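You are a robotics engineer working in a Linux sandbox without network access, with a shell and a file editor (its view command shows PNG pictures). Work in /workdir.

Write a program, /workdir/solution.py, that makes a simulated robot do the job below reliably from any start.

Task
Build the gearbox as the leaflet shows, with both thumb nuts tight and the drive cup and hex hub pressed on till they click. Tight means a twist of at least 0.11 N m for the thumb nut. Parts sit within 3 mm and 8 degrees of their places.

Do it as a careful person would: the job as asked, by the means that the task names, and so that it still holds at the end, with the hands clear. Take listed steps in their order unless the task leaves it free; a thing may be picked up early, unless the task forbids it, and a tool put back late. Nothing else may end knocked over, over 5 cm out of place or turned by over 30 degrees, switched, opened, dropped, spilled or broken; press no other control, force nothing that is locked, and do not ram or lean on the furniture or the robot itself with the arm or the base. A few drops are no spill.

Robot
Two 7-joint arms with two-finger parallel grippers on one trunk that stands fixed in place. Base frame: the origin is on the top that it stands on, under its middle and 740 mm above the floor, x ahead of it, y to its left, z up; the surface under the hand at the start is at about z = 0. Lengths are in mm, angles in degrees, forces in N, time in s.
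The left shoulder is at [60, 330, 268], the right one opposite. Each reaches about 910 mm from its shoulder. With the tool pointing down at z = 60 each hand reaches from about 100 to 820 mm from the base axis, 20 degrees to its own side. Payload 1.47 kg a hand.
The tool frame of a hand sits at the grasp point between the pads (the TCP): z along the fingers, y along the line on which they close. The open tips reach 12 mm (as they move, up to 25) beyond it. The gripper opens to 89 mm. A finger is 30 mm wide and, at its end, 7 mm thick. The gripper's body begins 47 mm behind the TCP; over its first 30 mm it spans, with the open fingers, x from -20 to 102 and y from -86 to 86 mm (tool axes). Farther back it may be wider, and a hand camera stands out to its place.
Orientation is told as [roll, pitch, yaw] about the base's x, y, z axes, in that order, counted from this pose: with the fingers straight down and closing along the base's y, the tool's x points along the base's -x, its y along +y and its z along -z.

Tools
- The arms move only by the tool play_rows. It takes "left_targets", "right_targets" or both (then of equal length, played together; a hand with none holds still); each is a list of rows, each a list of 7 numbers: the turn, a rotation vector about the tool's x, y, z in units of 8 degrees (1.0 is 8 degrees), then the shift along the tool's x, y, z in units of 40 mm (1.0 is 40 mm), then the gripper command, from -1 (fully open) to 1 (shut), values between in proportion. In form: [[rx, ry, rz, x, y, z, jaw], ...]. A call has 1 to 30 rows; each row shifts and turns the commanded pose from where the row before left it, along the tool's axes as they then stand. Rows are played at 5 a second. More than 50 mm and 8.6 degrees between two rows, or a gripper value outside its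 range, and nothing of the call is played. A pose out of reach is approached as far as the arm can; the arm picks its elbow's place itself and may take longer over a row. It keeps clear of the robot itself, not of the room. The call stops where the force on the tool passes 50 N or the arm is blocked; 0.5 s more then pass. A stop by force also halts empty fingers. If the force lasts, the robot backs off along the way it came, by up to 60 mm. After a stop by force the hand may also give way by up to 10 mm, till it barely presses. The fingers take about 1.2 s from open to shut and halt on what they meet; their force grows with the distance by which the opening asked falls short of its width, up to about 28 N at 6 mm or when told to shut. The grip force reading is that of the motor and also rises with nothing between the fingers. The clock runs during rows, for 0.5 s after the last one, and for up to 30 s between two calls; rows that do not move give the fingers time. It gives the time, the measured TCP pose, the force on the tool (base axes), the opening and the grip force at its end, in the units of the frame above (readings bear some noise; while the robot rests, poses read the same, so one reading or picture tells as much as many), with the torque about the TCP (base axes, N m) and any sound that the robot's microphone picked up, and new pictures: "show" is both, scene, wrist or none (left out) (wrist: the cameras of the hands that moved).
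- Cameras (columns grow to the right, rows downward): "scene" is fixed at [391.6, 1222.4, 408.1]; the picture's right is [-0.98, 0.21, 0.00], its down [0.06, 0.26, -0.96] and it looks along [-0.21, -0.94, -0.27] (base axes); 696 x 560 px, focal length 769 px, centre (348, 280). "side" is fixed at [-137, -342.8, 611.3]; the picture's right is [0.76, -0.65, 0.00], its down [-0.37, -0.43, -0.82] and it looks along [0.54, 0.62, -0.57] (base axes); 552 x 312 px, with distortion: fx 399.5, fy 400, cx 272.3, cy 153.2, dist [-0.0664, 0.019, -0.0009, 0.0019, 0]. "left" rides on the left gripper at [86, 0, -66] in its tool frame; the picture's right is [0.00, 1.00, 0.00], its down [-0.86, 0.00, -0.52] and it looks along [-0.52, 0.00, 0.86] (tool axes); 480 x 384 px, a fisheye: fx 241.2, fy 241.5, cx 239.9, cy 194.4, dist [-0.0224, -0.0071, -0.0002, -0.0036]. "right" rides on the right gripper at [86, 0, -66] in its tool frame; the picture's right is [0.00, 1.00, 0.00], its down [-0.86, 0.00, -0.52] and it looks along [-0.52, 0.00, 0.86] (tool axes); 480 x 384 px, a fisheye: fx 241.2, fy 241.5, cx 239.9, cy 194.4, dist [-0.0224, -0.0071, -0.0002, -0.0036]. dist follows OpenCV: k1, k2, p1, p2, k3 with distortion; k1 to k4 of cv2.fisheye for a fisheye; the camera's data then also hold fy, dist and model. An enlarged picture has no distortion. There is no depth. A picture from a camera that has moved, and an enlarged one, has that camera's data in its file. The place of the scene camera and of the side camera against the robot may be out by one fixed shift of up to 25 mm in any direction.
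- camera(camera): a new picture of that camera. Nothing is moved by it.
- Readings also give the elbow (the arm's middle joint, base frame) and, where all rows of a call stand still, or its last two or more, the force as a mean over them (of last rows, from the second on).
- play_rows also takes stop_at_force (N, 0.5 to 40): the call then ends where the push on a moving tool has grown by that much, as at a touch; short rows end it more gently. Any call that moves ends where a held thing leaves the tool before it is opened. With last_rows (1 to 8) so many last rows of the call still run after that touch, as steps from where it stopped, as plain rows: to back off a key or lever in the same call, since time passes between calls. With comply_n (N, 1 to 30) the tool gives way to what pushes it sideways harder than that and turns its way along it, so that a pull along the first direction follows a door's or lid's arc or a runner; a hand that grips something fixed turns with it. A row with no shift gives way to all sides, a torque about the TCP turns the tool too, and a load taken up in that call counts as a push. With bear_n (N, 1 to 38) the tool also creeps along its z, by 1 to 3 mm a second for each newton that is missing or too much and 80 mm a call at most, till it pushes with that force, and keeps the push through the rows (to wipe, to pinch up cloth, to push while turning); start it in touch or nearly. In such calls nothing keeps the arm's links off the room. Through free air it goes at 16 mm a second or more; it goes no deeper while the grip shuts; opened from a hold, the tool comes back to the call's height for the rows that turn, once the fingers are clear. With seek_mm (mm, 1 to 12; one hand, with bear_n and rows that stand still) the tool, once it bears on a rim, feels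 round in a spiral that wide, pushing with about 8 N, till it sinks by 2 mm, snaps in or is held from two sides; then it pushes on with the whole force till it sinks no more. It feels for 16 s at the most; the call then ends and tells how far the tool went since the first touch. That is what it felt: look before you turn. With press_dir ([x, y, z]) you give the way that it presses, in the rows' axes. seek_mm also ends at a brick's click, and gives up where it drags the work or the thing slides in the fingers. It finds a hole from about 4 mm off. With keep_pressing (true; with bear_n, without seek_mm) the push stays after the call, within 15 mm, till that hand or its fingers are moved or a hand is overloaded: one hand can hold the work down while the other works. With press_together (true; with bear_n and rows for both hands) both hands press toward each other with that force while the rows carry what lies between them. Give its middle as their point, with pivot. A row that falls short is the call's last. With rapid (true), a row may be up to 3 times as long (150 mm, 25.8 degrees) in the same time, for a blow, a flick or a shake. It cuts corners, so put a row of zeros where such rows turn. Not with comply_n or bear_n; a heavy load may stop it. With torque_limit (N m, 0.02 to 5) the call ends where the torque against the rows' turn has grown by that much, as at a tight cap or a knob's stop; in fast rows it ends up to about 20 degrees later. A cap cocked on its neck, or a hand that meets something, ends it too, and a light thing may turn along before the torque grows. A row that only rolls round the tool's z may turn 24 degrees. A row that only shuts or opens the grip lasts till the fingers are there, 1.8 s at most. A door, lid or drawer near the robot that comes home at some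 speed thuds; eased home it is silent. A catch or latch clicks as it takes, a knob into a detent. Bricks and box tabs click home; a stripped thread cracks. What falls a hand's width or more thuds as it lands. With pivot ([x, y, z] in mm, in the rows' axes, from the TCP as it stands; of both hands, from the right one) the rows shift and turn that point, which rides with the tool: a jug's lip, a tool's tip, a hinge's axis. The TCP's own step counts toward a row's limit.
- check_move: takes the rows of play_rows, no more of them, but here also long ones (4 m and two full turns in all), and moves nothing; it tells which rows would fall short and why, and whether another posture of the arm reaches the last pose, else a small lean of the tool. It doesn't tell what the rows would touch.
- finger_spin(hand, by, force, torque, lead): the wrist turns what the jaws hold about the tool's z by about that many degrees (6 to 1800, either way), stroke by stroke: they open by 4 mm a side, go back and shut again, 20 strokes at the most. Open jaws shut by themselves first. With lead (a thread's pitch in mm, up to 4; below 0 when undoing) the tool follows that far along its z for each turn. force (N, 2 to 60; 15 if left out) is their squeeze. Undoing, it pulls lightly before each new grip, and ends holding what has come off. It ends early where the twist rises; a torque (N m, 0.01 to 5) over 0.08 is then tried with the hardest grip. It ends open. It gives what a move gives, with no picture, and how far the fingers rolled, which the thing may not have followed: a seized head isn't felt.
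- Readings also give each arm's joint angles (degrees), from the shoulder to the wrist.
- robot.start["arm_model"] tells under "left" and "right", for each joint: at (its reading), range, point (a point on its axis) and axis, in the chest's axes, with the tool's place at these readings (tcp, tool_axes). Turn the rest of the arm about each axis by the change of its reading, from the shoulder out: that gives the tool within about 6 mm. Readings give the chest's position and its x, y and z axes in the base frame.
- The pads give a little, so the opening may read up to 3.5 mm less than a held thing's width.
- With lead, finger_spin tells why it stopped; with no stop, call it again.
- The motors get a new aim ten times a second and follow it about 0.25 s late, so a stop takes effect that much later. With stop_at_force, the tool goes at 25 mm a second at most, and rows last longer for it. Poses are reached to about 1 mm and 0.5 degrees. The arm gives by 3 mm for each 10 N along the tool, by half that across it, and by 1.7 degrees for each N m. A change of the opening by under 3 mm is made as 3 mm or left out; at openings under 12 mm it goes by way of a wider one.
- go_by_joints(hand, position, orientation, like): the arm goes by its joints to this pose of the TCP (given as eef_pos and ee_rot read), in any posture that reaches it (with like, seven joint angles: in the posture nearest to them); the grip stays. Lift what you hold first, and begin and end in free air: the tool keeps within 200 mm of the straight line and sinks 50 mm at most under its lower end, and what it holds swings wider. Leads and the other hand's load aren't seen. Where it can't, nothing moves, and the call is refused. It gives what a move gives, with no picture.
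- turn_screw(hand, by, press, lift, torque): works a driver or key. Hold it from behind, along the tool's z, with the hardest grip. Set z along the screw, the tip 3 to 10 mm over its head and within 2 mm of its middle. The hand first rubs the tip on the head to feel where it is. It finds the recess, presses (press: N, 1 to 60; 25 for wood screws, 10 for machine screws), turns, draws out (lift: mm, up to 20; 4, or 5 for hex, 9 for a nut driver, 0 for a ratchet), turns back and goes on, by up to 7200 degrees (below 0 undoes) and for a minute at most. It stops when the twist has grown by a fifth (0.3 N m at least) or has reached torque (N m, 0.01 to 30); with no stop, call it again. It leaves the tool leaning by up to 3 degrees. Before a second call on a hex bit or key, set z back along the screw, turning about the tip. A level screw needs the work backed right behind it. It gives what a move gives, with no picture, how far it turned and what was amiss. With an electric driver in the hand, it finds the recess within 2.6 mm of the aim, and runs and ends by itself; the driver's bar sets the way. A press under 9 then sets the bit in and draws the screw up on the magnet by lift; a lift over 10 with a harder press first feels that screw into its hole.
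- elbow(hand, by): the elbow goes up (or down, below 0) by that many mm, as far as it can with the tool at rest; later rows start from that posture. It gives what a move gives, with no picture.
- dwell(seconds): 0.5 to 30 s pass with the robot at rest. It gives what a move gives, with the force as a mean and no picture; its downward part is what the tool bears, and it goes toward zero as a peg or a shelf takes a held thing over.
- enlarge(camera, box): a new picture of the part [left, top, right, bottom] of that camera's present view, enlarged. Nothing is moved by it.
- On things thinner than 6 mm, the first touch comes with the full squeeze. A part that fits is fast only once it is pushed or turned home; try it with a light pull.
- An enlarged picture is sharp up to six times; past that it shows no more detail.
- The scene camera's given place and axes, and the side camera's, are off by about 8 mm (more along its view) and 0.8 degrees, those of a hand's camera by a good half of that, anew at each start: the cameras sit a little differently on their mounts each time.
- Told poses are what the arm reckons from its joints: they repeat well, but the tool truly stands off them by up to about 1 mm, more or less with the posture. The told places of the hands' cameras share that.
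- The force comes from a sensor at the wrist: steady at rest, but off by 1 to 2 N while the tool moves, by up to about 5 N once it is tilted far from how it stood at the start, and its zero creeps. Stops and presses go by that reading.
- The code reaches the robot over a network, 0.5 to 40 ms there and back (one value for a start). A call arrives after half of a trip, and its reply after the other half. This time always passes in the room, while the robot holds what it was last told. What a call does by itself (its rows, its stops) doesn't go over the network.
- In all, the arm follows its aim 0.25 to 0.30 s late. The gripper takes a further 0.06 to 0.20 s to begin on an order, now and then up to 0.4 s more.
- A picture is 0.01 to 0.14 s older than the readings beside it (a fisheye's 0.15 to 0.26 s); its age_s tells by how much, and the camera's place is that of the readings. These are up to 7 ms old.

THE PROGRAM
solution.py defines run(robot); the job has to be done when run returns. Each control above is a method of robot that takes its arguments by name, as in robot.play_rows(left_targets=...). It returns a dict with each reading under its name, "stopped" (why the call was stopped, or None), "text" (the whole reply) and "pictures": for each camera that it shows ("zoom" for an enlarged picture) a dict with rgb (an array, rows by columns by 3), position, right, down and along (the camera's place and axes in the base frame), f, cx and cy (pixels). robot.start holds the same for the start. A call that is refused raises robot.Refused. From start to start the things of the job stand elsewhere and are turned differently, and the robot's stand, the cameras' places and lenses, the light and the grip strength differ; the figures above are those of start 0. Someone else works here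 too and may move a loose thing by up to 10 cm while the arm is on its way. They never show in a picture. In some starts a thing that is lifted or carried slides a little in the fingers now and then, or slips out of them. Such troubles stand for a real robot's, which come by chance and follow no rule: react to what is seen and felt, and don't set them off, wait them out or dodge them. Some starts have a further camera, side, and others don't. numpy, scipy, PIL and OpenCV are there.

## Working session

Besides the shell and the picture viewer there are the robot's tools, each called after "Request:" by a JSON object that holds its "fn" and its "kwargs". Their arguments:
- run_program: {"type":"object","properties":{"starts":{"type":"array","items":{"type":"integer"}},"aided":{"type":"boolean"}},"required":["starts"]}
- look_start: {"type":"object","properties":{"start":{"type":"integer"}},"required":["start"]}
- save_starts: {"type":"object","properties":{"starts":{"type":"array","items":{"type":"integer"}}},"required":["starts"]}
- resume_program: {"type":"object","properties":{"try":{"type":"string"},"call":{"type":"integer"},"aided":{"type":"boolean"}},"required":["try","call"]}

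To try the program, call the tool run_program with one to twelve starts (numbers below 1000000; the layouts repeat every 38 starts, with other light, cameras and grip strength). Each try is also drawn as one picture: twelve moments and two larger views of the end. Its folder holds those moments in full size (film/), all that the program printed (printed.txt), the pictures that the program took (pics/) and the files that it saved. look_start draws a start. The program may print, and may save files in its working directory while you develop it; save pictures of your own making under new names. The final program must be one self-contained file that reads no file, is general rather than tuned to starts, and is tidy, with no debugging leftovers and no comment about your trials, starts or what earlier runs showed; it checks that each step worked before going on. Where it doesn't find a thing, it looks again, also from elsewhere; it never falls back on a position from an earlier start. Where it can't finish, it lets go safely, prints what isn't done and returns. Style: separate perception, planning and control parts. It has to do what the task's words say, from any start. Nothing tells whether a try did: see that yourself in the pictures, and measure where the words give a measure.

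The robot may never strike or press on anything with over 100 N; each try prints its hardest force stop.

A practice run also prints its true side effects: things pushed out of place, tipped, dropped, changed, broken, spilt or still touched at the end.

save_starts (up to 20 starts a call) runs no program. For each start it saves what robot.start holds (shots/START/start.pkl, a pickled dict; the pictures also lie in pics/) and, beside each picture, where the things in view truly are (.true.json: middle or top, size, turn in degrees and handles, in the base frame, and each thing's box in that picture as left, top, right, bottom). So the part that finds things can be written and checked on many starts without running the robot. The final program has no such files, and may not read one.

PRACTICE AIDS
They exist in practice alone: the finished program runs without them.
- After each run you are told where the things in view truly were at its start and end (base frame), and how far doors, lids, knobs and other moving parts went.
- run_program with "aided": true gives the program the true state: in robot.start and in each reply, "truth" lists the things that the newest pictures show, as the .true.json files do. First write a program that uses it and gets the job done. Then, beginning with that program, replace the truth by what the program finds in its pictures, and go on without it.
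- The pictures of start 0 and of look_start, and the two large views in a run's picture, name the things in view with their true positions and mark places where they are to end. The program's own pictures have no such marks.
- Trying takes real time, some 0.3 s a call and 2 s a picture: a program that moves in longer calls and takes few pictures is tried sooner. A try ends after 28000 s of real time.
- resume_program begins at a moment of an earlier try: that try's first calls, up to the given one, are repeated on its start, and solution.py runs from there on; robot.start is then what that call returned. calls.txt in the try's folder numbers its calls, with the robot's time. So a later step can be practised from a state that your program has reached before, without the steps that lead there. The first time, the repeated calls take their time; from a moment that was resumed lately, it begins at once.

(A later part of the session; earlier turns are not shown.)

View /workdir/v/a.png

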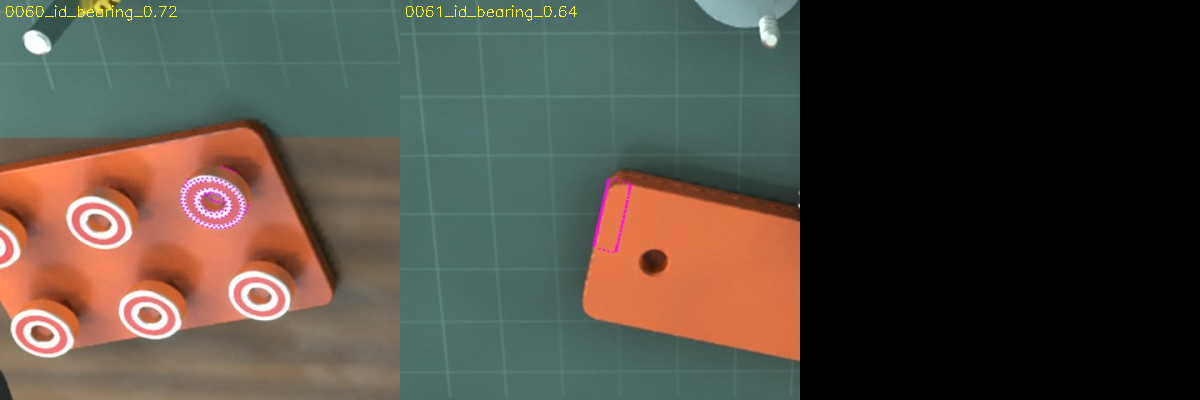

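```bash
cd /workdir && ls && wc -l src/*.py solution.py && cat tools/b.sh && cat tools/m2.sh && ls tools && grep -n "def reply" -A25 tools/mock.py
```

```text
old
pics
runs
shots
solution.py
src
start0
tools
v
   129 src/00_head.py
   264 src/10_solids.py
   190 src/15_kit.py
   144 src/17_body.py
   234 src/20_view.py
    57 src/25_chart.py
   151 src/27_bench.py
   302 src/30_eyes.py
   577 src/40_plan.py
   202 src/50_arm.py
   445 src/60_job.py
  2695 solution.py
  5390 total
#!/bin/bash
# b.sh final | b.sh SKIP_NUTS UNTIL
cd /workdir
if [ "$1" = final ]; then cat src/*.py > solution.py
else cat src/*.py > solution.py; echo "SKIP_NUTS, UNTIL = $1, ${2:-0}" >> solution.py; cat tools/dev_tail.py >> solution.py; fi
python -c "import solution"; date
cd /workdir; A=(); B=(); k=0; for n in "$@"; do if ((k++%2)); then A+=($n); else B+=($n); fi; done
(python tools/mock.py ${A[@]} > /tmp/m1.txt 2>&1 & python tools/mock.py ${B[@]} > /tmp/m2.txt 2>&1; wait); cut -c1-260 /tmp/m1.txt /tmp/m2.txt | grep -v "^Not done\|^The gearbox\|!! rows" | uniq
b.sh
d1.pkl
dev_tail.py
dimfit.py
drop.py
ed.py
exp_main.py
lay.py
lg.sh
lib0.py
lib1.py
m2.sh
mock.py
mont.py
near.py
ov.py
pk.py
pm.py
t_dim.py
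t_rec.py
t_spot.py
tg.sh
vis.py
why.py
33:    def reply(s):
34-        r={'stopped':None,'text':'heard: snap'}; s.n+=1
35-        for h in S.HANDS: r.update({h+'_eef_pos':s.T[h][:3,3].copy(),h+'_ee_rot':S.orientation_of(s.T[h]),h+'_joint angles':s.q[h].copy(),h+'_grip_width':s.w[h],h+'_ft_torque':[0,0,0]})
36-        return r
37-    def camera(s,camera): return s.start
38-    def dwell(s,seconds): return s.reply()
39-    def go_by_joints(s,hand,position,orientation,like):
40-        s.T[hand]=S.tool_pose(position,orientation); s.q[hand]=np.array(like); s.swings+=1; return s.reply()
41-    def play_rows(s,left_targets=None,right_targets=None,**k):
42-        h='left' if left_targets else 'right'
43-        for r in left_targets or right_targets:
44-            assert np.linalg.norm(r[3:6])*40<=50 and (np.linalg.norm(r[:3])*8<=8.6 or abs(r[2])*8<=24 and abs(r[0])+abs(r[1])<1e-6),r
45-            s.T[h]=s.T[h]@S.nudge(np.r_[np.array(r[3:6])*40,np.array(r[:3])*8]); s.w[h]=max((1-r[6])*44.4,s.want[h] if r[6]==1 else 0)
46-        q,ok=s.K[h].solve(s.T[h][None],s.q[h][None]); s.q[h]=q[0]
47-        if not ok[0]: print('   !! rows end out of range',h,q[0])
48-        return s.reply()
49-def make(n,things=None,verbose=False):
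50-    R=Robot(n); J=S.Job(R); W,L=truth(n); log=[]
51-    if things: things(W)
52-    E=J.eyes; B=J.bench
53-    def search(hand,kinds,askew=False,least=0):
54-        for t in list(W):
55-            if t.kind in kinds and B.missing(t.kind): B.things.append(t); W.remove(t)
56-    E.search=search; E.find_leaflets=lambda h:B.leaflets.__setitem__(slice(None),L)
57-    E.check=E.check_rack=lambda h,t:None; E.sight_base=lambda h:1; E.calibrate=lambda h,s:E.corrections.__setitem__(h,np.eye(4))
58-    E.check_load=lambda h:J.arms[h].tool@S.inverse(J.arms[h].load.hold.tool)
```

```bash
cd /workdir && cat tools/mock.py tools/dev_tail.py && cat src/00_head.py src/15_kit.py
```

```text
"""Offline check of the planner: a kinematic robot and all-knowing eyes."""
import sys,time; sys.path.insert(0,'/workdir/tools')
from vis import *; from lay import *
S=load(); np.set_printoptions(suppress=True,precision=1,linewidth=200)
N={'gearbox base':S.BASE,'gearbox cover':S.COVER,'input gear':S.INPUT,'cluster gear':S.CLUSTER,'output gear':S.OUTPUT,'thumb nut':S.NUT,'drive cup':S.CUP,'hex hub':S.HUB,'skate bearing':S.BEARING,'bearing rack':S.BEARING_RACK,'gear rack':S.GEAR_RACK}
def truth(s):
    T=layout(s); out=[]; L=[]
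    for t in T:
        k=N.get(t['name'])
        if t['name']=='leaflet': L.append(S.shift(t['centre'][0]-96,t['centre'][1])@S.turn('xz',(90,t['yaw']+90)))
        if not k: continue
        yaw=t['yaw']
        if 5<t['tilt']<60: yaw=np.random.uniform(0,360)
        tilt=min(k.rests,key=lambda r:abs(r-t['tilt']))
        P=k.resting(tilt,yaw,(0,0,t['foot_top_z'][0])); m=S.apply(P,k.shape.middle)
        out.append(S.Thing(k,S.shift(*(np.array(t['centre'][:2])-m[:2]))@P))
    B=[t for t in out if t.kind is S.BEARING]
    if not any(t.kind is S.BEARING_RACK for t in out) and len(B)==6:
        y=[t['yaw'] for t in T if t['name']=='skate bearing'][0]; out.append(S.Thing(S.BEARING_RACK,S.shift(*np.mean([b.pose[:2,3] for b in B],0))@S.turn('z',y)))
    if not L:
        ys=[t.pose[1,3] for t in out]; y=(min(ys)+max(ys))/2; x=max(525,0)
        for dy in (0,60,-60,130,-130):
            P=S.shift(x,y+dy)@S.turn('xz',(90,0))
            if min(S.Obstacle(S.LEAFLET,P).gap(S.apply(t.pose,t.kind.shape.hull),999).min() for t in out)>15: break
        L=[P]
    return out,L
class Robot:
    class Refused(Exception): pass
    def __init__(s,n):
        s.start=start(n); s.K={h:S.Kinematics(s.start['arm_model'][h],np.array(s.start['chest position'])) for h in S.HANDS}
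        s.q={h:np.array(s.start[h+'_joint angles']) for h in S.HANDS}; s.T={h:S.tool_pose(s.start[h+'_eef_pos'],s.start[h+'_ee_rot']) for h in S.HANDS}
        s.w={h:88.8 for h in S.HANDS}; s.want={h:0 for h in S.HANDS}; s.n=0; s.tw=0; s.swings=0
    def reply(s):
        r={'stopped':None,'text':'heard: snap'}; s.n+=1
        for h in S.HANDS: r.update({h+'_eef_pos':s.T[h][:3,3].copy(),h+'_ee_rot':S.orientation_of(s.T[h]),h+'_joint angles':s.q[h].copy(),h+'_grip_width':s.w[h],h+'_ft_torque':[0,0,0]})
        return r
    def camera(s,camera): return s.start
    def dwell(s,seconds): return s.reply()
    def go_by_joints(s,hand,position,orientation,like):
        s.T[hand]=S.tool_pose(position,orientation); s.q[hand]=np.array(like); s.swings+=1; return s.reply()
    def play_rows(s,left_targets=None,right_targets=None,**k):
        h='left' if left_targets else 'right'
        for r in left_targets or right_targets:
            assert np.linalg.norm(r[3:6])*40<=50 and (np.linalg.norm(r[:3])*8<=8.6 or abs(r[2])*8<=24 and abs(r[0])+abs(r[1])<1e-6),r
            s.T[h]=s.T[h]@S.nudge(np.r_[np.array(r[3:6])*40,np.array(r[:3])*8]); s.w[h]=max((1-r[6])*44.4,s.want[h] if r[6]==1 else 0)
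        q,ok=s.K[h].solve(s.T[h][None],s.q[h][None]); s.q[h]=q[0]
        if not ok[0]: print('   !! rows end out of range',h,q[0])
        return s.reply()
def make(n,things=None,verbose=False):
    R=Robot(n); J=S.Job(R); W,L=truth(n); log=[]
    if things: things(W)
    E=J.eyes; B=J.bench
    def search(hand,kinds,askew=False,least=0):
        for t in list(W):
            if t.kind in kinds and B.missing(t.kind): B.things.append(t); W.remove(t)
    E.search=search; E.find_leaflets=lambda h:B.leaflets.__setitem__(slice(None),L)
    E.check=E.check_rack=lambda h,t:None; E.sight_base=lambda h:1; E.calibrate=lambda h,s:E.corrections.__setitem__(h,np.eye(4))
    E.check_load=lambda h:J.arms[h].tool@S.inverse(J.arms[h].load.hold.tool)
    E.seated_height=lambda h,seat:{S.NUT:43,S.CUP:44.6,S.HUB:44.6}.get(seat.kind,seat.home)
    c=J.close_on
    def close_on(stop,width,what):
        R.want[stop.hand]=width; log.append(f"{what.split()[-1][:4]}:{stop.hand[0]}{S.leans_of(stop.at.tool[None])[0]:.0f}"); c(stop,width,what); R.want[stop.hand]=0; R.w[stop.hand]=width; R.want[stop.hand]=width
    J.close_on=close_on
    lo=J.lower
    def lower(arm,seat,stop,a): log[-1]+=f">{S.leans_of(stop.at.tool[None])[0]:.0f}"; return lo(arm,seat,stop,a)
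    J.lower=lower
    sd=J.set_down
    def set_down(arm,goals=S.NO_POSES): sd(arm,goals); log[-1]+=f">REST{S.tilt_of(B.things[-1].pose):.0f}"
    J.set_down=set_down
    def run_down(stop,arc): log.append(f'arc{arc:.0f}'); J.arms[stop.hand].move(stop.at.tool)
    J.run_down=run_down; J.steps=[(n,(lambda s=s:s() or True) if n.startswith('press') else s) for n,s in J.steps]
    return R,J,W,log
if __name__=='__main__':
    for n in map(int,sys.argv[1:] or range(38)):
        np.random.seed(n); R,J,W,log=make(n); t=time.time()
        miss=[k.name for k in S.KINDS if sum(w.kind is k for w in W)<k.count and k.sections]
        if miss: print(n,'truth lacks',miss); continue
        J.run(); print(n,f'{time.time()-t:.0f}s calls {R.n} swings {R.swings}',' '.join(l for l in log if not l.endswith('0>0') or len(l.split(':')[1])>4),flush=True)


# ---------------- development harness (not part of the final program) ----------------
import os, pickle, time, traceback
np.set_printoptions(suppress=True, precision=1, linewidth=200)
DEV = {"n": 0, "t0": time.time(), "k": 0}
def log(*a):
    DEV["f"].write(f"[{DEV['n']:4d} {time.time()-DEV['t0']:5.0f}s] " + " ".join(map(str, a)) + "\n"); DEV["f"].flush()
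def ps(P):
    return f"{P[:3,3]} t{tilt_of(P):.1f} h{heading(P[:3,2 if tilt_of(P)>10 else 0]):.1f}"
class Spy:
    def __init__(s, robot): s.r = robot; s.Refused = robot.Refused; s.start = robot.start; s.truth = None
    def __getattr__(s, name):
        f = getattr(s.r, name)
        def g(**k):
            DEV["n"] += 1
            t = time.time()
            try: r = f(**k)
            except s.Refused as e:
                log("REFUSED", name, {a: b for a, b in k.items() if "targets" not in a}, e); raise
            if r.get("truth"): DEV["truth"] = r["truth"]
            if name in ("camera", "enlarge"):
                p = next(iter(r["pictures"].values())); DEV["pic"] = p
                return r
            h = k.get("hand") or ("left" if "left_targets" in k else "right" if "right_targets" in k else DEV.get("h", "left")); DEV["h"] = h
            rows = k.get(h + "_targets", [])
            opt = {a: (round(b, 2) if isinstance(b, float) else b) for a, b in k.items() if "targets" not in a and a not in ("hand", "like", "position", "orientation", "seconds")}
            extra = re.findall(r"heard:[^\n]*|[^\n]*(?:short|reach)[^\n]*", r["text"])
            if name != "dwell" or DEV.get("turning"):
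                log("   ", name[:5], h[0], len(rows) or "", opt or "", np.array(r[h + "_eef_pos"]), np.array(r[h + "_ee_rot"]), "w", r[h + "_grip_width"], "F", np.array(r[h + "_force"]), "Tz", r[h + "_ft_torque"][2], f"{time.time()-t:.0f}s", (r["stopped"] or "")[:90].replace("the force on the tool changed by as much as was asked", "FORCE"), extra or "", *(["|", np.array(r[other_hand(h) + "_eef_pos"]), r[other_hand(h) + "_grip_width"], "J", np.round(r[h + "_joint angles"]).astype(int)] if DEV.get("turning") else []))
            return r
        return g
def save(tag, view, items, blockers=()):
    os.makedirs("ov", exist_ok=True)
    DEV["k"] += 1
    im = np.clip(view.rgb * 1.2, 0, 255).astype(np.uint8)
    for shape, P in items:
        try:
            _, px, _ = drawn_edges(view, shape, inverse(view.pose) @ P, blockers, 2)
            for p in px: cv2.circle(im, tuple(int(round(x * 16)) for x in p), 10, (255, 0, 255), -1, cv2.LINE_AA, 4)
        except Exception as e: pass
    name = f"ov/{DEV['n']:04d}_{tag.replace(' ', '_')}"
    cv2.imwrite(name + ".jpg", im[..., ::-1], [1, 88])
def keep(tag, **more):
    os.makedirs("pk", exist_ok=True)
    p = dict(DEV["pic"]); p["rgb"] = cv2.imencode(".png", np.asarray(p["rgb"], np.uint8))[1]
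    J = DEV["job"]; B = J.bench
    pickle.dump(dict(pic=p, corr=J.eyes.corrections, things=[(t.kind.name, t.pose) for t in B.things], built={s.name: z for s, z in B.built.items()}, leaflets=B.leaflets, span=B.span,
                     arms={h: dict(tool=a.tool, joints=a.joints, width=a.width, load=a.load and (a.load.kind.name, a.load.hold.tool, a.load.hold.width)) for h, a in J.arms.items()}, truth=DEV.get("truth"), **more),
                open(f"pk/{DEV['n']:04d}_{tag.replace(' ', '_')}.pkl", "wb"))
def wrap_(cls, name, after=None, before=None):
    f = getattr(cls, name)
    def g(self, *a, **k):
        if before: before(self, *a, **k)
        t = time.process_time()
        r = f(self, *a, **k)
        DEV["cpu"] = time.process_time() - t
        if after: after(self, r, *a, **k)
        return r
    setattr(cls, name, g)
def a_close(s, v, hand, point, radius): DEV["view"] = v
def a_wide(s, v, hand): save("wide_" + hand, v, []); keep("wide", hand=hand)
def a_identify(s, thing, hand, kinds, point, askew):
    fit = thing; kind = thing.kind; P = thing.pose
    log("identify", kind.name, hand[0], point[:2], f"{fit.score:.2f}", ps(P) if thing.score > SURE else "-", f"cpu {DEV['cpu']:.0f}")
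    save(f"id_{kind.name}_{fit.score:.2f}", DEV["view"], [(s.bench.model(kind).shape, P)]); keep("id", hand=hand, kind=kind.name, point=point)
def b_measure(s, hand, thing): DEV["was"] = thing.pose.copy()
def a_measure(s, r, hand, thing):
    v, fit = r
    log("measure", thing.kind.name, hand[0], f"{fit.score:.2f}", ps(fit.pose), "moved", fit.pose[:3, 3] - DEV["was"][:3, 3])
    save(f"me_{thing.kind.name}_{fit.score:.2f}", v, [(s.bench.model(thing.kind).shape, fit.pose)], s.blockers(v, s.bench.heart(thing), 60, thing)); keep("me", hand=hand, kind=thing.kind.name, was=DEV["was"])
def a_load(s, P, hand):
    DEV["fit"] = best_of(DEV["fits"])
    arm = s.arms[hand]; G = arm.tool @ inverse(arm.load.hold.tool); m = arm.load.model
    log("load", arm.load.kind.name, f"{DEV['fit'].score:.2f}", *([None] if P is None else ["raw/used", *[apply(inverse(arm.tool), apply(Q, m.shape.middle)) - apply(inverse(arm.tool), apply(G, m.shape.middle)) for Q in (DEV["fit"].pose, P)], round(angle_between(P[:3, 2], G[:3, 2]), 1)]))
    save(f"lo_{arm.load.kind.name}_{DEV['fit'].score:.2f}", DEV["view"], [(m.shape, DEV["fit"].pose)], hand_shapes(arm.tool, arm.load.hold.width)); keep("lo", hand=hand)
def a_seated(s, z, hand, seat):
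    fit = best_of(DEV["fits"]); f = inverse(s.bench.base.pose) @ fit.pose
    log("seated", seat.name, z and round(z, 2), f"{fit.score:.2f}", f[:3, 3] - (seat.x, 0, 0), f"t{tilt_of(f):.1f}")
    save(f"se_{seat.kind.name}_{fit.score:.2f}", DEV["view"], [(seat.kind.shape, fit.pose)], [(s.bench.stack(without=seat), s.bench.base.pose)]); keep("se", hand=hand, seat=seat.name)
_recognise = recognise
def recognise(*a, **k):
    DEV["fit"] = _recognise(*a, **k); DEV.setdefault("fits", []).append(DEV["fit"]); return DEV["fit"]
_cc = camera_correction
def camera_correction(s):
    r = _cc(s); log("calibration", np.round(six_of(r[0]), 2).tolist(), ps(r[1]), f"miss {r[2]:.1f}"); return r
wrap_(Eyes, "close", a_close); wrap_(Eyes, "wide", a_wide); wrap_(Eyes, "identify", a_identify, lambda s, *a: DEV.__setitem__("fits", [])); wrap_(Eyes, "measure", a_measure, b_measure)
wrap_(Eyes, "check_load", a_load, lambda s, *a: DEV.__setitem__("fits", [])); wrap_(Eyes, "seated_height", a_seated, lambda s, *a: DEV.__setitem__("fits", []))
wrap_(Eyes, "find_leaflets", lambda s, r, h: log("leaflets", [l[:2, 3] for l in s.bench.leaflets]))
wrap_(Job, "attempt", lambda s, r, name, step: log("DONE" if r else "GIVEN UP", name), lambda s, name, step: log("STEP", name))
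wrap_(Job, "close_on", None, lambda s, stop, w, what: log("close_on", what, stop.hand, stop.at.tool[:3, 3], f"lean {leans_of(stop.at.tool[None])[0]:.0f} cost {stop.cost:.1f}"))
wrap_(Job, "lower", lambda s, r, arm, seat, stop, asides: log("lower", seat.name, r, f"foot {(arm.tool @ inverse(arm.load.hold.tool))[2,3]:.1f}"))
def print(*a):
    log("PRINT", *a); DEV.setdefault("printed", []).append(" ".join(map(str, a)))
    if sum(p.startswith("tighten") for p in DEV["printed"]) >= 3: raise RuntimeError("dev abort")
_run_down = Job.run_down
def run_down(s, stop, arc):
    if SKIP_NUTS:
        s.close_on(stop, NUT_WIDTH, "the thumb nut"); s.arms[stop.hand].play(rolls(20, 20)); return
    DEV["turning"] = 1; _run_down(s, stop, arc); DEV["turning"] = 0
Job.run_down = run_down
def run(robot):
    import builtins
    DEV["f"] = open("log.txt", "w")
    try:
        J = DEV["job"] = Job.__new__(Job); J.__init__(Spy(robot))
        if SKIP_NUTS:
            t = Job.tighten
            J.steps = [(n, (lambda s=s: s() or True) if n.startswith("tighten") else s) for n, s in J.steps if SKIP_NUTS == 1 or not n.startswith("tighten")]
        if UNTIL: J.steps = J.steps[:UNTIL]
        J.run()
    except Exception:
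        log(traceback.format_exc()); builtins.print(traceback.format_exc()[-300:])
    P = DEV.get("printed", [])
    builtins.print(f"{time.time()-DEV['t0']:.0f}s {DEV['n']} calls; {len(P)-1} troubles;", *(p[:110] for p in P[-2:]))
"""Assembles the gearbox of the leaflet with a two-armed robot.

The file has five parts: geometry, the kit's shapes, perception, planning and control, and
ends with the job itself. Lengths are in mm, angles in degrees, forces in N.
"""
import itertools
import re
from dataclasses import dataclass, field, replace
from functools import cache, cached_property, partial, reduce

import cv2
import numpy as np
from scipy import ndimage
from scipy.optimize import least_squares
from scipy.spatial.distance import cdist
from scipy.spatial.transform import Rotation

HANDS = ("left", "right")
UP = np.array([0.0, 0.0, 1.0])


class Failed(Exception):
    """A step did not work; the message tells what was seen or felt."""


class Balked(Failed):
    """Something went wrong at this pose of a hand; if joints are given, the robot refused to take them."""

    def __init__(self, message, hand, tool, joints=None):
        super().__init__(message)
        self.hand, self.tool, self.joints = hand, tool, joints


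class Lost(Failed):
    """A part is not where it was: it was moved, or it left the fingers."""

    def __init__(self, message, near):
        super().__init__(message)
        self.near = near


# ======================================================================================
# Geometry: poses are 4 x 4 matrices
# ======================================================================================

def pose(position=(0, 0, 0), rotation=None):
    matrix = np.eye(4)
    matrix[:3, 3] = position
    if rotation is not None:
        matrix[:3, :3] = rotation
    return matrix


def shift(x=0.0, y=0.0, z=0.0):
    return pose((x, y, z))


def turn(axes, angles):
    return pose(rotation=Rotation.from_euler(axes, angles, degrees=True).as_matrix())


def nudge(six):
    """The pose given by a shift and a rotation vector."""
    return pose(six[:3], Rotation.from_rotvec(six[3:], degrees=True).as_matrix())


def six_of(matrix):
    return np.r_[matrix[:3, 3], Rotation.from_matrix(matrix[:3, :3]).as_rotvec(degrees=True)]


def inverse(matrix):
    rotation = matrix[:3, :3].T
    return pose(-rotation @ matrix[:3, 3], rotation)


def apply(matrix, points):
    return np.asarray(points, float) @ matrix[:3, :3].T + matrix[:3, 3]


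def unit(vectors):
    vectors = np.asarray(vectors, float)
    return vectors / np.maximum(np.linalg.norm(vectors, axis=-1, keepdims=True), 1e-12)


def distance(a, b):
    return float(np.linalg.norm(np.subtract(a, b)))


def wrap(angle, period=360.0):
    return (angle + period / 2) % period - period / 2


def heading(vector):
    return float(np.degrees(np.arctan2(vector[1], vector[0])))


def angle_between(a, b):
    return float(np.degrees(np.arccos(np.clip(unit(a) @ unit(b), -1, 1))))


def tilt_of(matrix):
    return angle_between(matrix[:3, 2], UP)


def turn_onto(a, b):
    """The smallest rotation matrix that takes direction a to direction b."""
    axis = np.cross(a, b)
    if np.linalg.norm(axis) < 1e-9:
        axis = np.cross(a, (0.6, 0.8, 0.0))
    return Rotation.from_rotvec(unit(axis) * angle_between(a, b), degrees=True).as_matrix()


TOOL_DOWN = pose(rotation=np.diag([-1.0, 1.0, -1.0]))


def leaning(yaw, tilt=0.0):
    """The tool turned to this yaw and leaning; with a positive tilt its camera goes lower."""
    return turn("yz", (-tilt, yaw)) @ TOOL_DOWN


def tool_pose(position, orientation):
    """The tool's pose from a position and the roll, pitch and yaw that the robot tells."""
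    return pose(position) @ turn("xyz", orientation) @ TOOL_DOWN


def orientation_of(tool):
    return Rotation.from_matrix((tool @ TOOL_DOWN)[:3, :3]).as_euler("xyz", degrees=True)


@dataclass(frozen=True)
class Colour:
    """Ranges of hue (degrees), saturation, and brightness against the bench around."""
    hue: tuple
    saturation: tuple
    brightness: tuple

    def likeness(self, rgb, around):
        """From 0 to 1: how well each pixel has this colour, given the grey of the bench around it."""
        def within(values, bounds, softness):
            return np.clip(1 + np.minimum(values - bounds[0], bounds[1] - values) / softness, 0, 1)

        hue, saturation, _ = cv2.split(cv2.cvtColor(rgb / 255, cv2.COLOR_RGB2HSV))
        middle = np.mean(self.hue)
        return (within(middle + wrap(hue - middle), self.hue, 10) * within(saturation, self.saturation, 0.1)
                * within(rgb.mean(axis=2) / (around + 0.5), self.brightness, 0.25))


@dataclass(frozen=True)
class Section:
    """A stretch of a part that can be gripped, with the heights and yaws that the pads may have."""
    foot: float
    top: float
    width: float
    heights: tuple
    cost: float = 0.0
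    x: float = 0.0
    yaws: tuple = (0,)


@dataclass(frozen=True, eq=False)
class Kind:
    """A kind of part.

    plain is its shape without fine detail. It looks the same after a turn by period, and if it
    is round, its turn does not matter. rests are the tilts at which it can lie on a flat top.
    """
    name: str
    colour: Colour
    shape: Shape
    plain: Shape
    period: float = 0.0
    round: bool = True
    rests: tuple = (0,)
    sections: tuple = ()
    count: int = 1

    @cached_property
    def heart(self):
        """The middle of its wide pieces, where its colour shows most."""
        solids = self.plain.solids
        return np.average([(*solid.at, (solid.foot + solid.top) / 2) for solid in solids], axis=0,
                          weights=[solid.radius ** 4 * (solid.top - solid.foot) for solid in solids])

    @cached_property
    def flesh(self):
        """Points on it and inside it."""
        return np.vstack([self.heart + (self.plain.hull - self.heart) * scale
                          for scale in ((1, 1, 1), (0.5, 0.5, 1), (0.5, 0.5, 0))])

    def resting(self, tilt, yaw, heart):
        """Its pose at this tilt and yaw, on the level and with its heart above this point."""
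        turned = turn("yz", (tilt, yaw))
        lowest = apply(turned, self.shape.hull)[:, 2].min()
        return pose(np.subtract(heart, np.r_[apply(turned, self.heart)[:2], lowest])) @ turned


def gear(name, colour, length, wheels, rests, sections):
    core = [Column(4, 0, length, (1, 1)), Column(6, 6.5, 27.1)]
    shape = Shape(core + [Column(toothed(teeth), foot, top) for teeth, foot, top in wheels])
    plain = Shape(core + [Column(0.625 * teeth + 0.7, foot, top) for teeth, foot, top in wheels])
    return Kind(name, colour, shape, plain, 360 / wheels[0][0], rests=rests, sections=sections)


def simple(name, colour, shape, **more):
    return Kind(name, colour, shape, shape, **more)


IN, MIDDLE, OUT = AXES = (-31.25, 0.0, 31.25)
STUDS = (-60.0, 66.1)
PEGS = [(x, y) for x in (-42, 0, 42) for y in (-21, 21)]
RACK_SHOULDER = 13.0
LOBES = [(-50.95, 18.1), (0.1, 28.15), (31.3, 29.15), (58.4, 17.0)]
OUTLINE = hull_of([(x, 0, radius) for x, radius in LOBES])
ORANGE = Colour((6, 28), (0.55, 1), (1.2, 9))

BASE = simple(
    "base", Colour((165, 225), (0.05, 0.3), (1.35, 9)),
    Shape([Column(OUTLINE, 0, 10, (0, 0.5))]
          + [Column(2.45, 10, 53.9, (0, 0.95), (x, 0)) for x in STUDS],
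          [Column(11.16, 5, 10, (0, 0.8), (x, 0)) for x in AXES]),
    round=False, sections=(Section(0, 10, 57.5, (6.5,), 0, 15, (0, 180)),
                           *(Section(10, 53, 4.9, (24,), 3, x, range(0, 360, 20)) for x in STUDS)))
COVER = simple(
    "cover", Colour((185, 225), (0.6, 1), (0.8, 9)),
    Shape([Column(OUTLINE, 0, 33, (0, 0.5))],
          [Column(11.2, 27.6, 33, (0, 0.8), (x, 0)) for x in AXES]
          + [Column(5.1, 25.2, 27.7, at=(x, 0)) for x in AXES]
          + [Column(2.8, 25.2, 33, (0, 0.85), (x, 0)) for x in STUDS]
          + [Column(hull_of([(x, 0, radius - 3) for x, radius in LOBES]), -0.01, 25.21)]),
    round=False, sections=(Section(0, 33, 57.5, (20,), 0, 15, (0, 180)),))
BEARING = simple(
    "bearing", Colour((-25, 35), (0.1, 0.55), (1.2, 9)),
    Shape([Column(11, 0, 7, (0.5, 0.5))], [Column(4, 0, 7, (0.7, 0.7))],
          [ring(radius, z) for radius in (6.25, 9.35) for z in (0, 7)]),
    rests=(0, 90), sections=(Section(0, 7, 22, (7,)),), count=6)
INPUT = gear("input gear", Colour((42, 70), (0.45, 1), (0.8, 9)), 55, [(16, 8.4, 16.4)],
             (0, 101), (Section(28, 55, 8, (44, 36)), Section(17, 27, 12, (22.5,), 0.5)))
CLUSTER = gear("cluster gear", Colour((0, 360), (0, 0.17), (1.4, 9)), 42,
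               [(34, 8.4, 16.4), (14, 16.4, 25.4)], (0, 26, 127),
               (Section(28, 42, 8, (34, 38)), Section(8.4, 16.4, 43, (12.4,), 2.0)))
OUTPUT = gear("output gear", Colour((115, 162), (0.45, 1), (0.8, 9)), 55, [(36, 17.4, 25.4)],
              (0, 40, 125), (Section(28, 55, 8, (44, 36)), Section(17.4, 25.4, 45.5, (21.4,), 2.0)))
NUT = simple(
    "thumb nut", Colour((35, 65), (0.35, 0.9), (1.1, 9)),
    Shape([Column(5.3, 0, 4), Column(8.65, 4, 13, (0.2, 0.45))], [Column(2.8, 0, 13, (0.5, 0.5))]),
    rests=(0, 180, 90), sections=(Section(4, 13, 17.7, (9, 6.5, 4)),), count=2)
CUP_GROOVES = [ring(7.9, z) for z in (16.4, 19.7)]
CUP = Kind(
    "drive cup", Colour((-28, 2), (0.55, 1), (0.5, 9)),
    Shape([Column(7.9, 0, 26, (0.3, 0.3))],
          [Column(4.14, 0, 12, (0.9, 0)), Column(box(9, 2.15), 19.9, 26.01)],
          CUP_GROOVES + [upright_line(corner, 20, 26) for corner in box(7.6, 2.15)]),
    Shape([Column(7.9, 0, 26, (0.3, 0.3))], [Column(4.14, 0, 12, (0.9, 0))], CUP_GROOVES),
    180, rests=(0, 90, 180), sections=(Section(0, 26, 15.8, (19, 13, 8)),))
HUB = simple(
    "hex hub", Colour((0, 360), (0, 1), (0, 0.6)),
    Shape([Column(7.9, 0, 16, (0.3, 0)), Column(polygon(6, 9.75)[::-1, ::-1], 16, 24, (0.5, 0.5))],
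          [Column(4.14, 0, 12, (0.9, 0))]),
    period=60, rests=(0, 88, 180),
    sections=(Section(16, 24, 19.3, (19,)), Section(0, 16, 15.8, (8,), 1.0)))
BEARING_RACK = simple(
    "bearing rack", ORANGE,
    Shape([Column(rounded_box(61, 40, 7.5), 0, 6, (0, 0.5))]
          + [Column(7, 6, RACK_SHOULDER, at=peg, drawn=False) for peg in PEGS]
          + [Column(3.5, RACK_SHOULDER, 17, at=peg, drawn=False) for peg in PEGS]),
    period=180, round=False)
GEAR_RACK = simple("gear rack", ORANGE, Shape([Column(rounded_box(82, 25, 7.5), 0, 11, (0, 0.5))]),
                   period=180, round=False)
RACK_DEPTHS = {BEARING_RACK: 6.0, GEAR_RACK: 12.0}
KINDS = (COVER, BASE, BEARING_RACK, GEAR_RACK, OUTPUT, CLUSTER, INPUT, CUP, NUT, HUB, BEARING)


@dataclass(frozen=True)
class Seat:
    """A part's place on the base, with the heights of its foot on the way in.

    The part may first touch at meet. The hand lowers it toward lowest, till it pushes with
    force, and may let go once it is under enough. Left alone, it then stays at home.
    """
    name: str
    kind: Kind
    x: float
    meet: float
    enough: float
    lowest: float
    home: float
    force: float = 4.0

    @property
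    def highest(self):
        """The height above which a part has not gone in: nuts and caps are still to be driven down."""
        return {NUT: self.meet - 2, CUP: self.meet, HUB: self.meet}.get(self.kind, self.home + 2.2)

    @property
    def release(self):
        """The height at which there has to be room for the fingers to open."""
        return self.home if self.kind in (CUP, HUB) else self.enough + 1

    def pose(self, height=None):
        return shift(self.x, 0, self.home if height is None else height)


AXIS_NAMES = dict(zip(AXES, ("IN", "middle", "OUT")))
LOWER_BEARINGS = [Seat(f"{AXIS_NAMES[x]} bearing in the base", BEARING, x, 10, 8.8, 5.5, 5) for x in AXES]
GEARS = [Seat(kind.name, kind, x, 12, 8, 5, 5.5) for kind, x in zip((INPUT, CLUSTER, OUTPUT), AXES)]
LID = Seat("cover", COVER, 0, 35.5, 13, 9.5, 10, 6.0)
NUTS = [Seat(f"{end} thumb nut", NUT, x, 54, 51.5, 47, 47.6, 3.0) for end, x in zip(("IN", "OUT"), STUDS)]
UPPER_BEARINGS = [Seat(f"{AXIS_NAMES[x]} bearing in the cover", BEARING, x, 47.5 if x == MIDDLE else 60.5,
                       41.8, 38.5, 37.6) for x in AXES]
CAPS = [Seat(kind.name, kind, x, 60.5, 56, 44, 53, 9.5) for kind, x in ((CUP, IN), (HUB, OUT))]
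SEATS = LOWER_BEARINGS + GEARS + [LID] + NUTS + UPPER_BEARINGS + CAPS
NUT_WIDTH, NUT_SEATED, NUT_PITCH, NUT_TWIST = 17.7, 43.0, 0.8, 0.11
CAP_PRESSED = 44.6

LEAFLET_WIDTH = 420.0
LEAFLET = Shape([Column([(0, 0), (196, 0), (196, 150), (140, 268), (132, 268)],
                        -LEAFLET_WIDTH / 2, LEAFLET_WIDTH / 2)])
```

```bash
cd /workdir && cat src/50_arm.py
```

```text
# ======================================================================================
# Control: the moves of one arm
# ======================================================================================

STILL = np.zeros(6)


@dataclass(eq=False)
class Load:
    """The part in a hand."""
    kind: Kind
    model: Kind
    hold: Hold


class Arm:
    """One arm with its last readings.

    Its aim is the pose that it was last told to take. While it works among things, it knows its way out.
    """

    def __init__(self, robot, hand):
        self.robot, self.hand = robot, hand
        self.kinematics = Kinematics(robot.start["arm_model"][hand], np.array(robot.start["chest position"]))
        self.load, self.way_out, self.snaps = None, (), 0
        self.read(robot.start)
        self.aim, self.opening = self.tool, self.width
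        self.lens = View(robot.camera(camera=hand)["pictures"][hand])
        self.mount = inverse(self.tool) @ self.lens.told

    def read(self, reply):
        self.tool = tool_pose(reply[f"{self.hand}_eef_pos"], reply[f"{self.hand}_ee_rot"])
        self.joints = np.array(reply[f"{self.hand}_joint angles"], float)
        self.width = reply[f"{self.hand}_grip_width"]
        self.push = reply[f"{self.hand}_force"][2]
        self.twist = reply[f"{self.hand}_ft_torque"][2]
        self.snaps += bool(re.search(r"heard:.*(snap|click)", reply["text"]))

    # ---- its shape ----

    @property
    def eye(self):
        return (self.tool @ self.mount)[:3, 3]

    def balls(self):
        """The hand with its load, in the tool's frame."""
        balls = hand_balls(round(self.width))
        if not self.load:
            return balls
        hull = self.load.model.plain.hull
        points = apply(inverse(self.load.hold.tool), hull[::len(hull) // 90 + 1])
        return balls + Balls(points, np.ones(len(points)), np.full(len(points), 2.0))

    def body(self):
        return self.kinematics.body(self.joints, self.tool, self.width)

    def shapes(self):
        """The hand and the load, as shapes with their poses."""
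        load = [(self.load.model.plain, self.tool @ inverse(self.load.hold.tool))] if self.load else []
        return hand_shapes(self.tool, self.width) + load

    # ---- calls ----

    def call(self, control, **arguments):
        """Makes one call, and tells whether the force or twist asked for ended it."""
        try:
            reply = control(**arguments)
        except self.robot.Refused as refusal:
            raise Balked(f"a move of the {self.hand} arm was refused: {refusal}",
                         self.hand, self.aim, arguments.get("like")) from None
        self.read(reply)
        stopped = reply["stopped"] or ""
        if self.load and ("left the tool" in stopped or not self.grips(self.load.hold.width)):
            lost, self.load = Lost(f"the {self.load.kind.name} left the fingers", self.tool[:3, 3] * (1, 1, 0)), None
            self.rest()
            self.aim = self.tool
            raise lost
        if stopped:
            self.aim = self.tool
        if stopped and "asked" not in stopped:
            raise Balked(stopped, self.hand, self.tool)
        return bool(stopped)

    def play(self, steps, openings=None, **options):
        """Plays steps, each a shift and a rotation vector; tells whether a touch ended them."""
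        jaws = np.clip(1 - 2 * np.array(openings or [self.opening] * len(steps)) / OPEN, -1, 1)
        rows = np.c_[np.array(steps)[:, 3:] / 8, np.array(steps)[:, :3] / 40, jaws].tolist()
        for first in range(0, len(steps), 30):
            if self.call(self.robot.play_rows, **{f"{self.hand}_targets": rows[first:first + 30]}, **options):
                return True
            self.aim = reduce(np.matmul, map(nudge, steps[first:first + 30]), self.aim)
        return False

    def rest(self):
        self.call(self.robot.dwell, seconds=0.5)

    def grips(self, width):
        return width - 4.5 < self.width < width + 2.5

    def set_fingers(self, opening):
        """Opens the fingers to this width; at 0 they shut on what is between them."""
        if abs(opening - self.opening) > 1:
            self.opening = opening
            self.play([STILL])

    # ---- moves ----

    def move(self, *tools, step=40.0, settle=False, **options):
        """Goes straight from each of these poses to the next; tells whether a touch ended it."""
        steps = [each for start, goal in itertools.pairwise((self.aim, *tools)) for each in steps_to(start, goal, step)]
        touched = self.play(steps + [STILL] * 2 * settle, **options)
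        if not touched and not is_near(self.tool, self.aim, 5, 3):
            self.aim = self.tool
            raise Balked(f"the {self.hand} arm fell short", self.hand, tools[-1])
        return touched

    def follow(self, route):
        """Goes through these postures, and comes to rest at the last."""
        for posture in route:
            if is_near(self.tool, posture.tool, 100, 20) and np.abs(posture.joints - self.joints).max() < 25:
                self.move(posture.tool, step=25)
            else:
                self.swing(posture)
        self.rest()

    def swing(self, posture):
        """Goes by the joints, in legs so plain that the robot has no cause to take another way."""
        for legs in range(int(np.abs(posture.joints - self.joints)[:4].max() / 80) + 1, 9):
            joints = np.linspace(self.joints, posture.joints, 8 * legs + 1)
            tools = self.kinematics.forward(joints)[0]
            if all(is_plain(tools[first:first + 9, :3, 3]) for first in range(0, 8 * legs, 8)):
                break
        for like, tool in zip(joints[8::8], [*tools[8:-1:8], posture.tool]):
            self.call(self.robot.go_by_joints, hand=self.hand, position=tool[:3, 3].tolist(),
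                      orientation=orientation_of(tool).tolist(), like=like.tolist())
            self.aim = tool

    def feel(self, tool, force):
        """Goes slowly toward a pose, till something pushes back with this force."""
        self.play(steps_to(self.aim, tool, 2), stop_at_force=force)

    def ease(self, free):
        """Rises till the push is as it was when free, so that a springy catch cannot throw the load off."""
        for _ in range(10):
            if self.push > free + 0.7:
                self.play(steps_to(self.aim, shift(z=1.5) @ self.aim, 2))

    def enter(self, stop):
        """Comes down to a stop, and tells whether it got near enough."""
        self.way_out = stop.way_out
        touched = self.move(*stop.way_in, step=5, stop_at_force=5)
        return is_near(self.tool, stop.at.tool, 2.5 if touched else 3.6, 2)

    def back_out(self):
        shifts, self.way_out = self.way_out, ()
        if not is_near(self.tool, self.aim, 3, 2):
            self.aim = self.tool
        self.move(*(each @ self.aim for each in shifts), step=20, settle=True)
        if not is_near(self.tool, self.aim, 1.6, 1):
            self.aim = self.tool

    def stroke(self, angle, opening, **options):
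        """Turns a nut by this angle and goes back for a new grip; tells whether its twist ended that."""
        forth = rolls(angle, 23.9)
        return self.play(forth + [STILL] + [-step for step in forth] + [STILL],
                         [0] * len(forth) + [opening] * (len(forth) + 1) + [0], **options)

    def bear(self, force):
        """Pushes along the tool with this force for a moment."""
        self.play([STILL] * 8, bear_n=force)

    def let_up(self):
        """Rises out of a push, after which the aim may lie deeper than the tool got."""
        self.play([np.array([0, 0, -12.0, 0, 0, 0])] * 5 + [STILL] * 2)
        self.aim, self.way_out = self.tool, ()


def steps_to(start, goal, step):
    """Equal steps along the straight way between two poses."""
    motion = six_of(inverse(start) @ goal)
    count = int(max(np.linalg.norm(motion[:3]) / step, np.linalg.norm(motion[3:]) / 7)) + 1
    poses = [nudge(motion * k / count) for k in range(count + 1)]
    return [six_of(inverse(a) @ b) for a, b in itertools.pairwise(poses)]


def rolls(angle, step):
    """Equal steps round the tool's own axis that follow a nut's thread."""
    count = int(abs(angle) / step) + 1
    return [np.array([0, 0, NUT_PITCH / 360, 0, 0, 1]) * angle / count] * count


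def is_plain(places):
    """Whether a path neither sags nor strays far from the straight line between its ends."""
    line = np.linspace(places[0], places[-1], len(places))
    return places[:, 2].min() > line[:, 2].min() - 35 and np.linalg.norm(places - line, axis=1).max() < 150


def is_near(a, b, length, angle):
    apart = six_of(inverse(a) @ b)
    return np.linalg.norm(apart[:3]) < length and np.linalg.norm(apart[3:]) < angle
```

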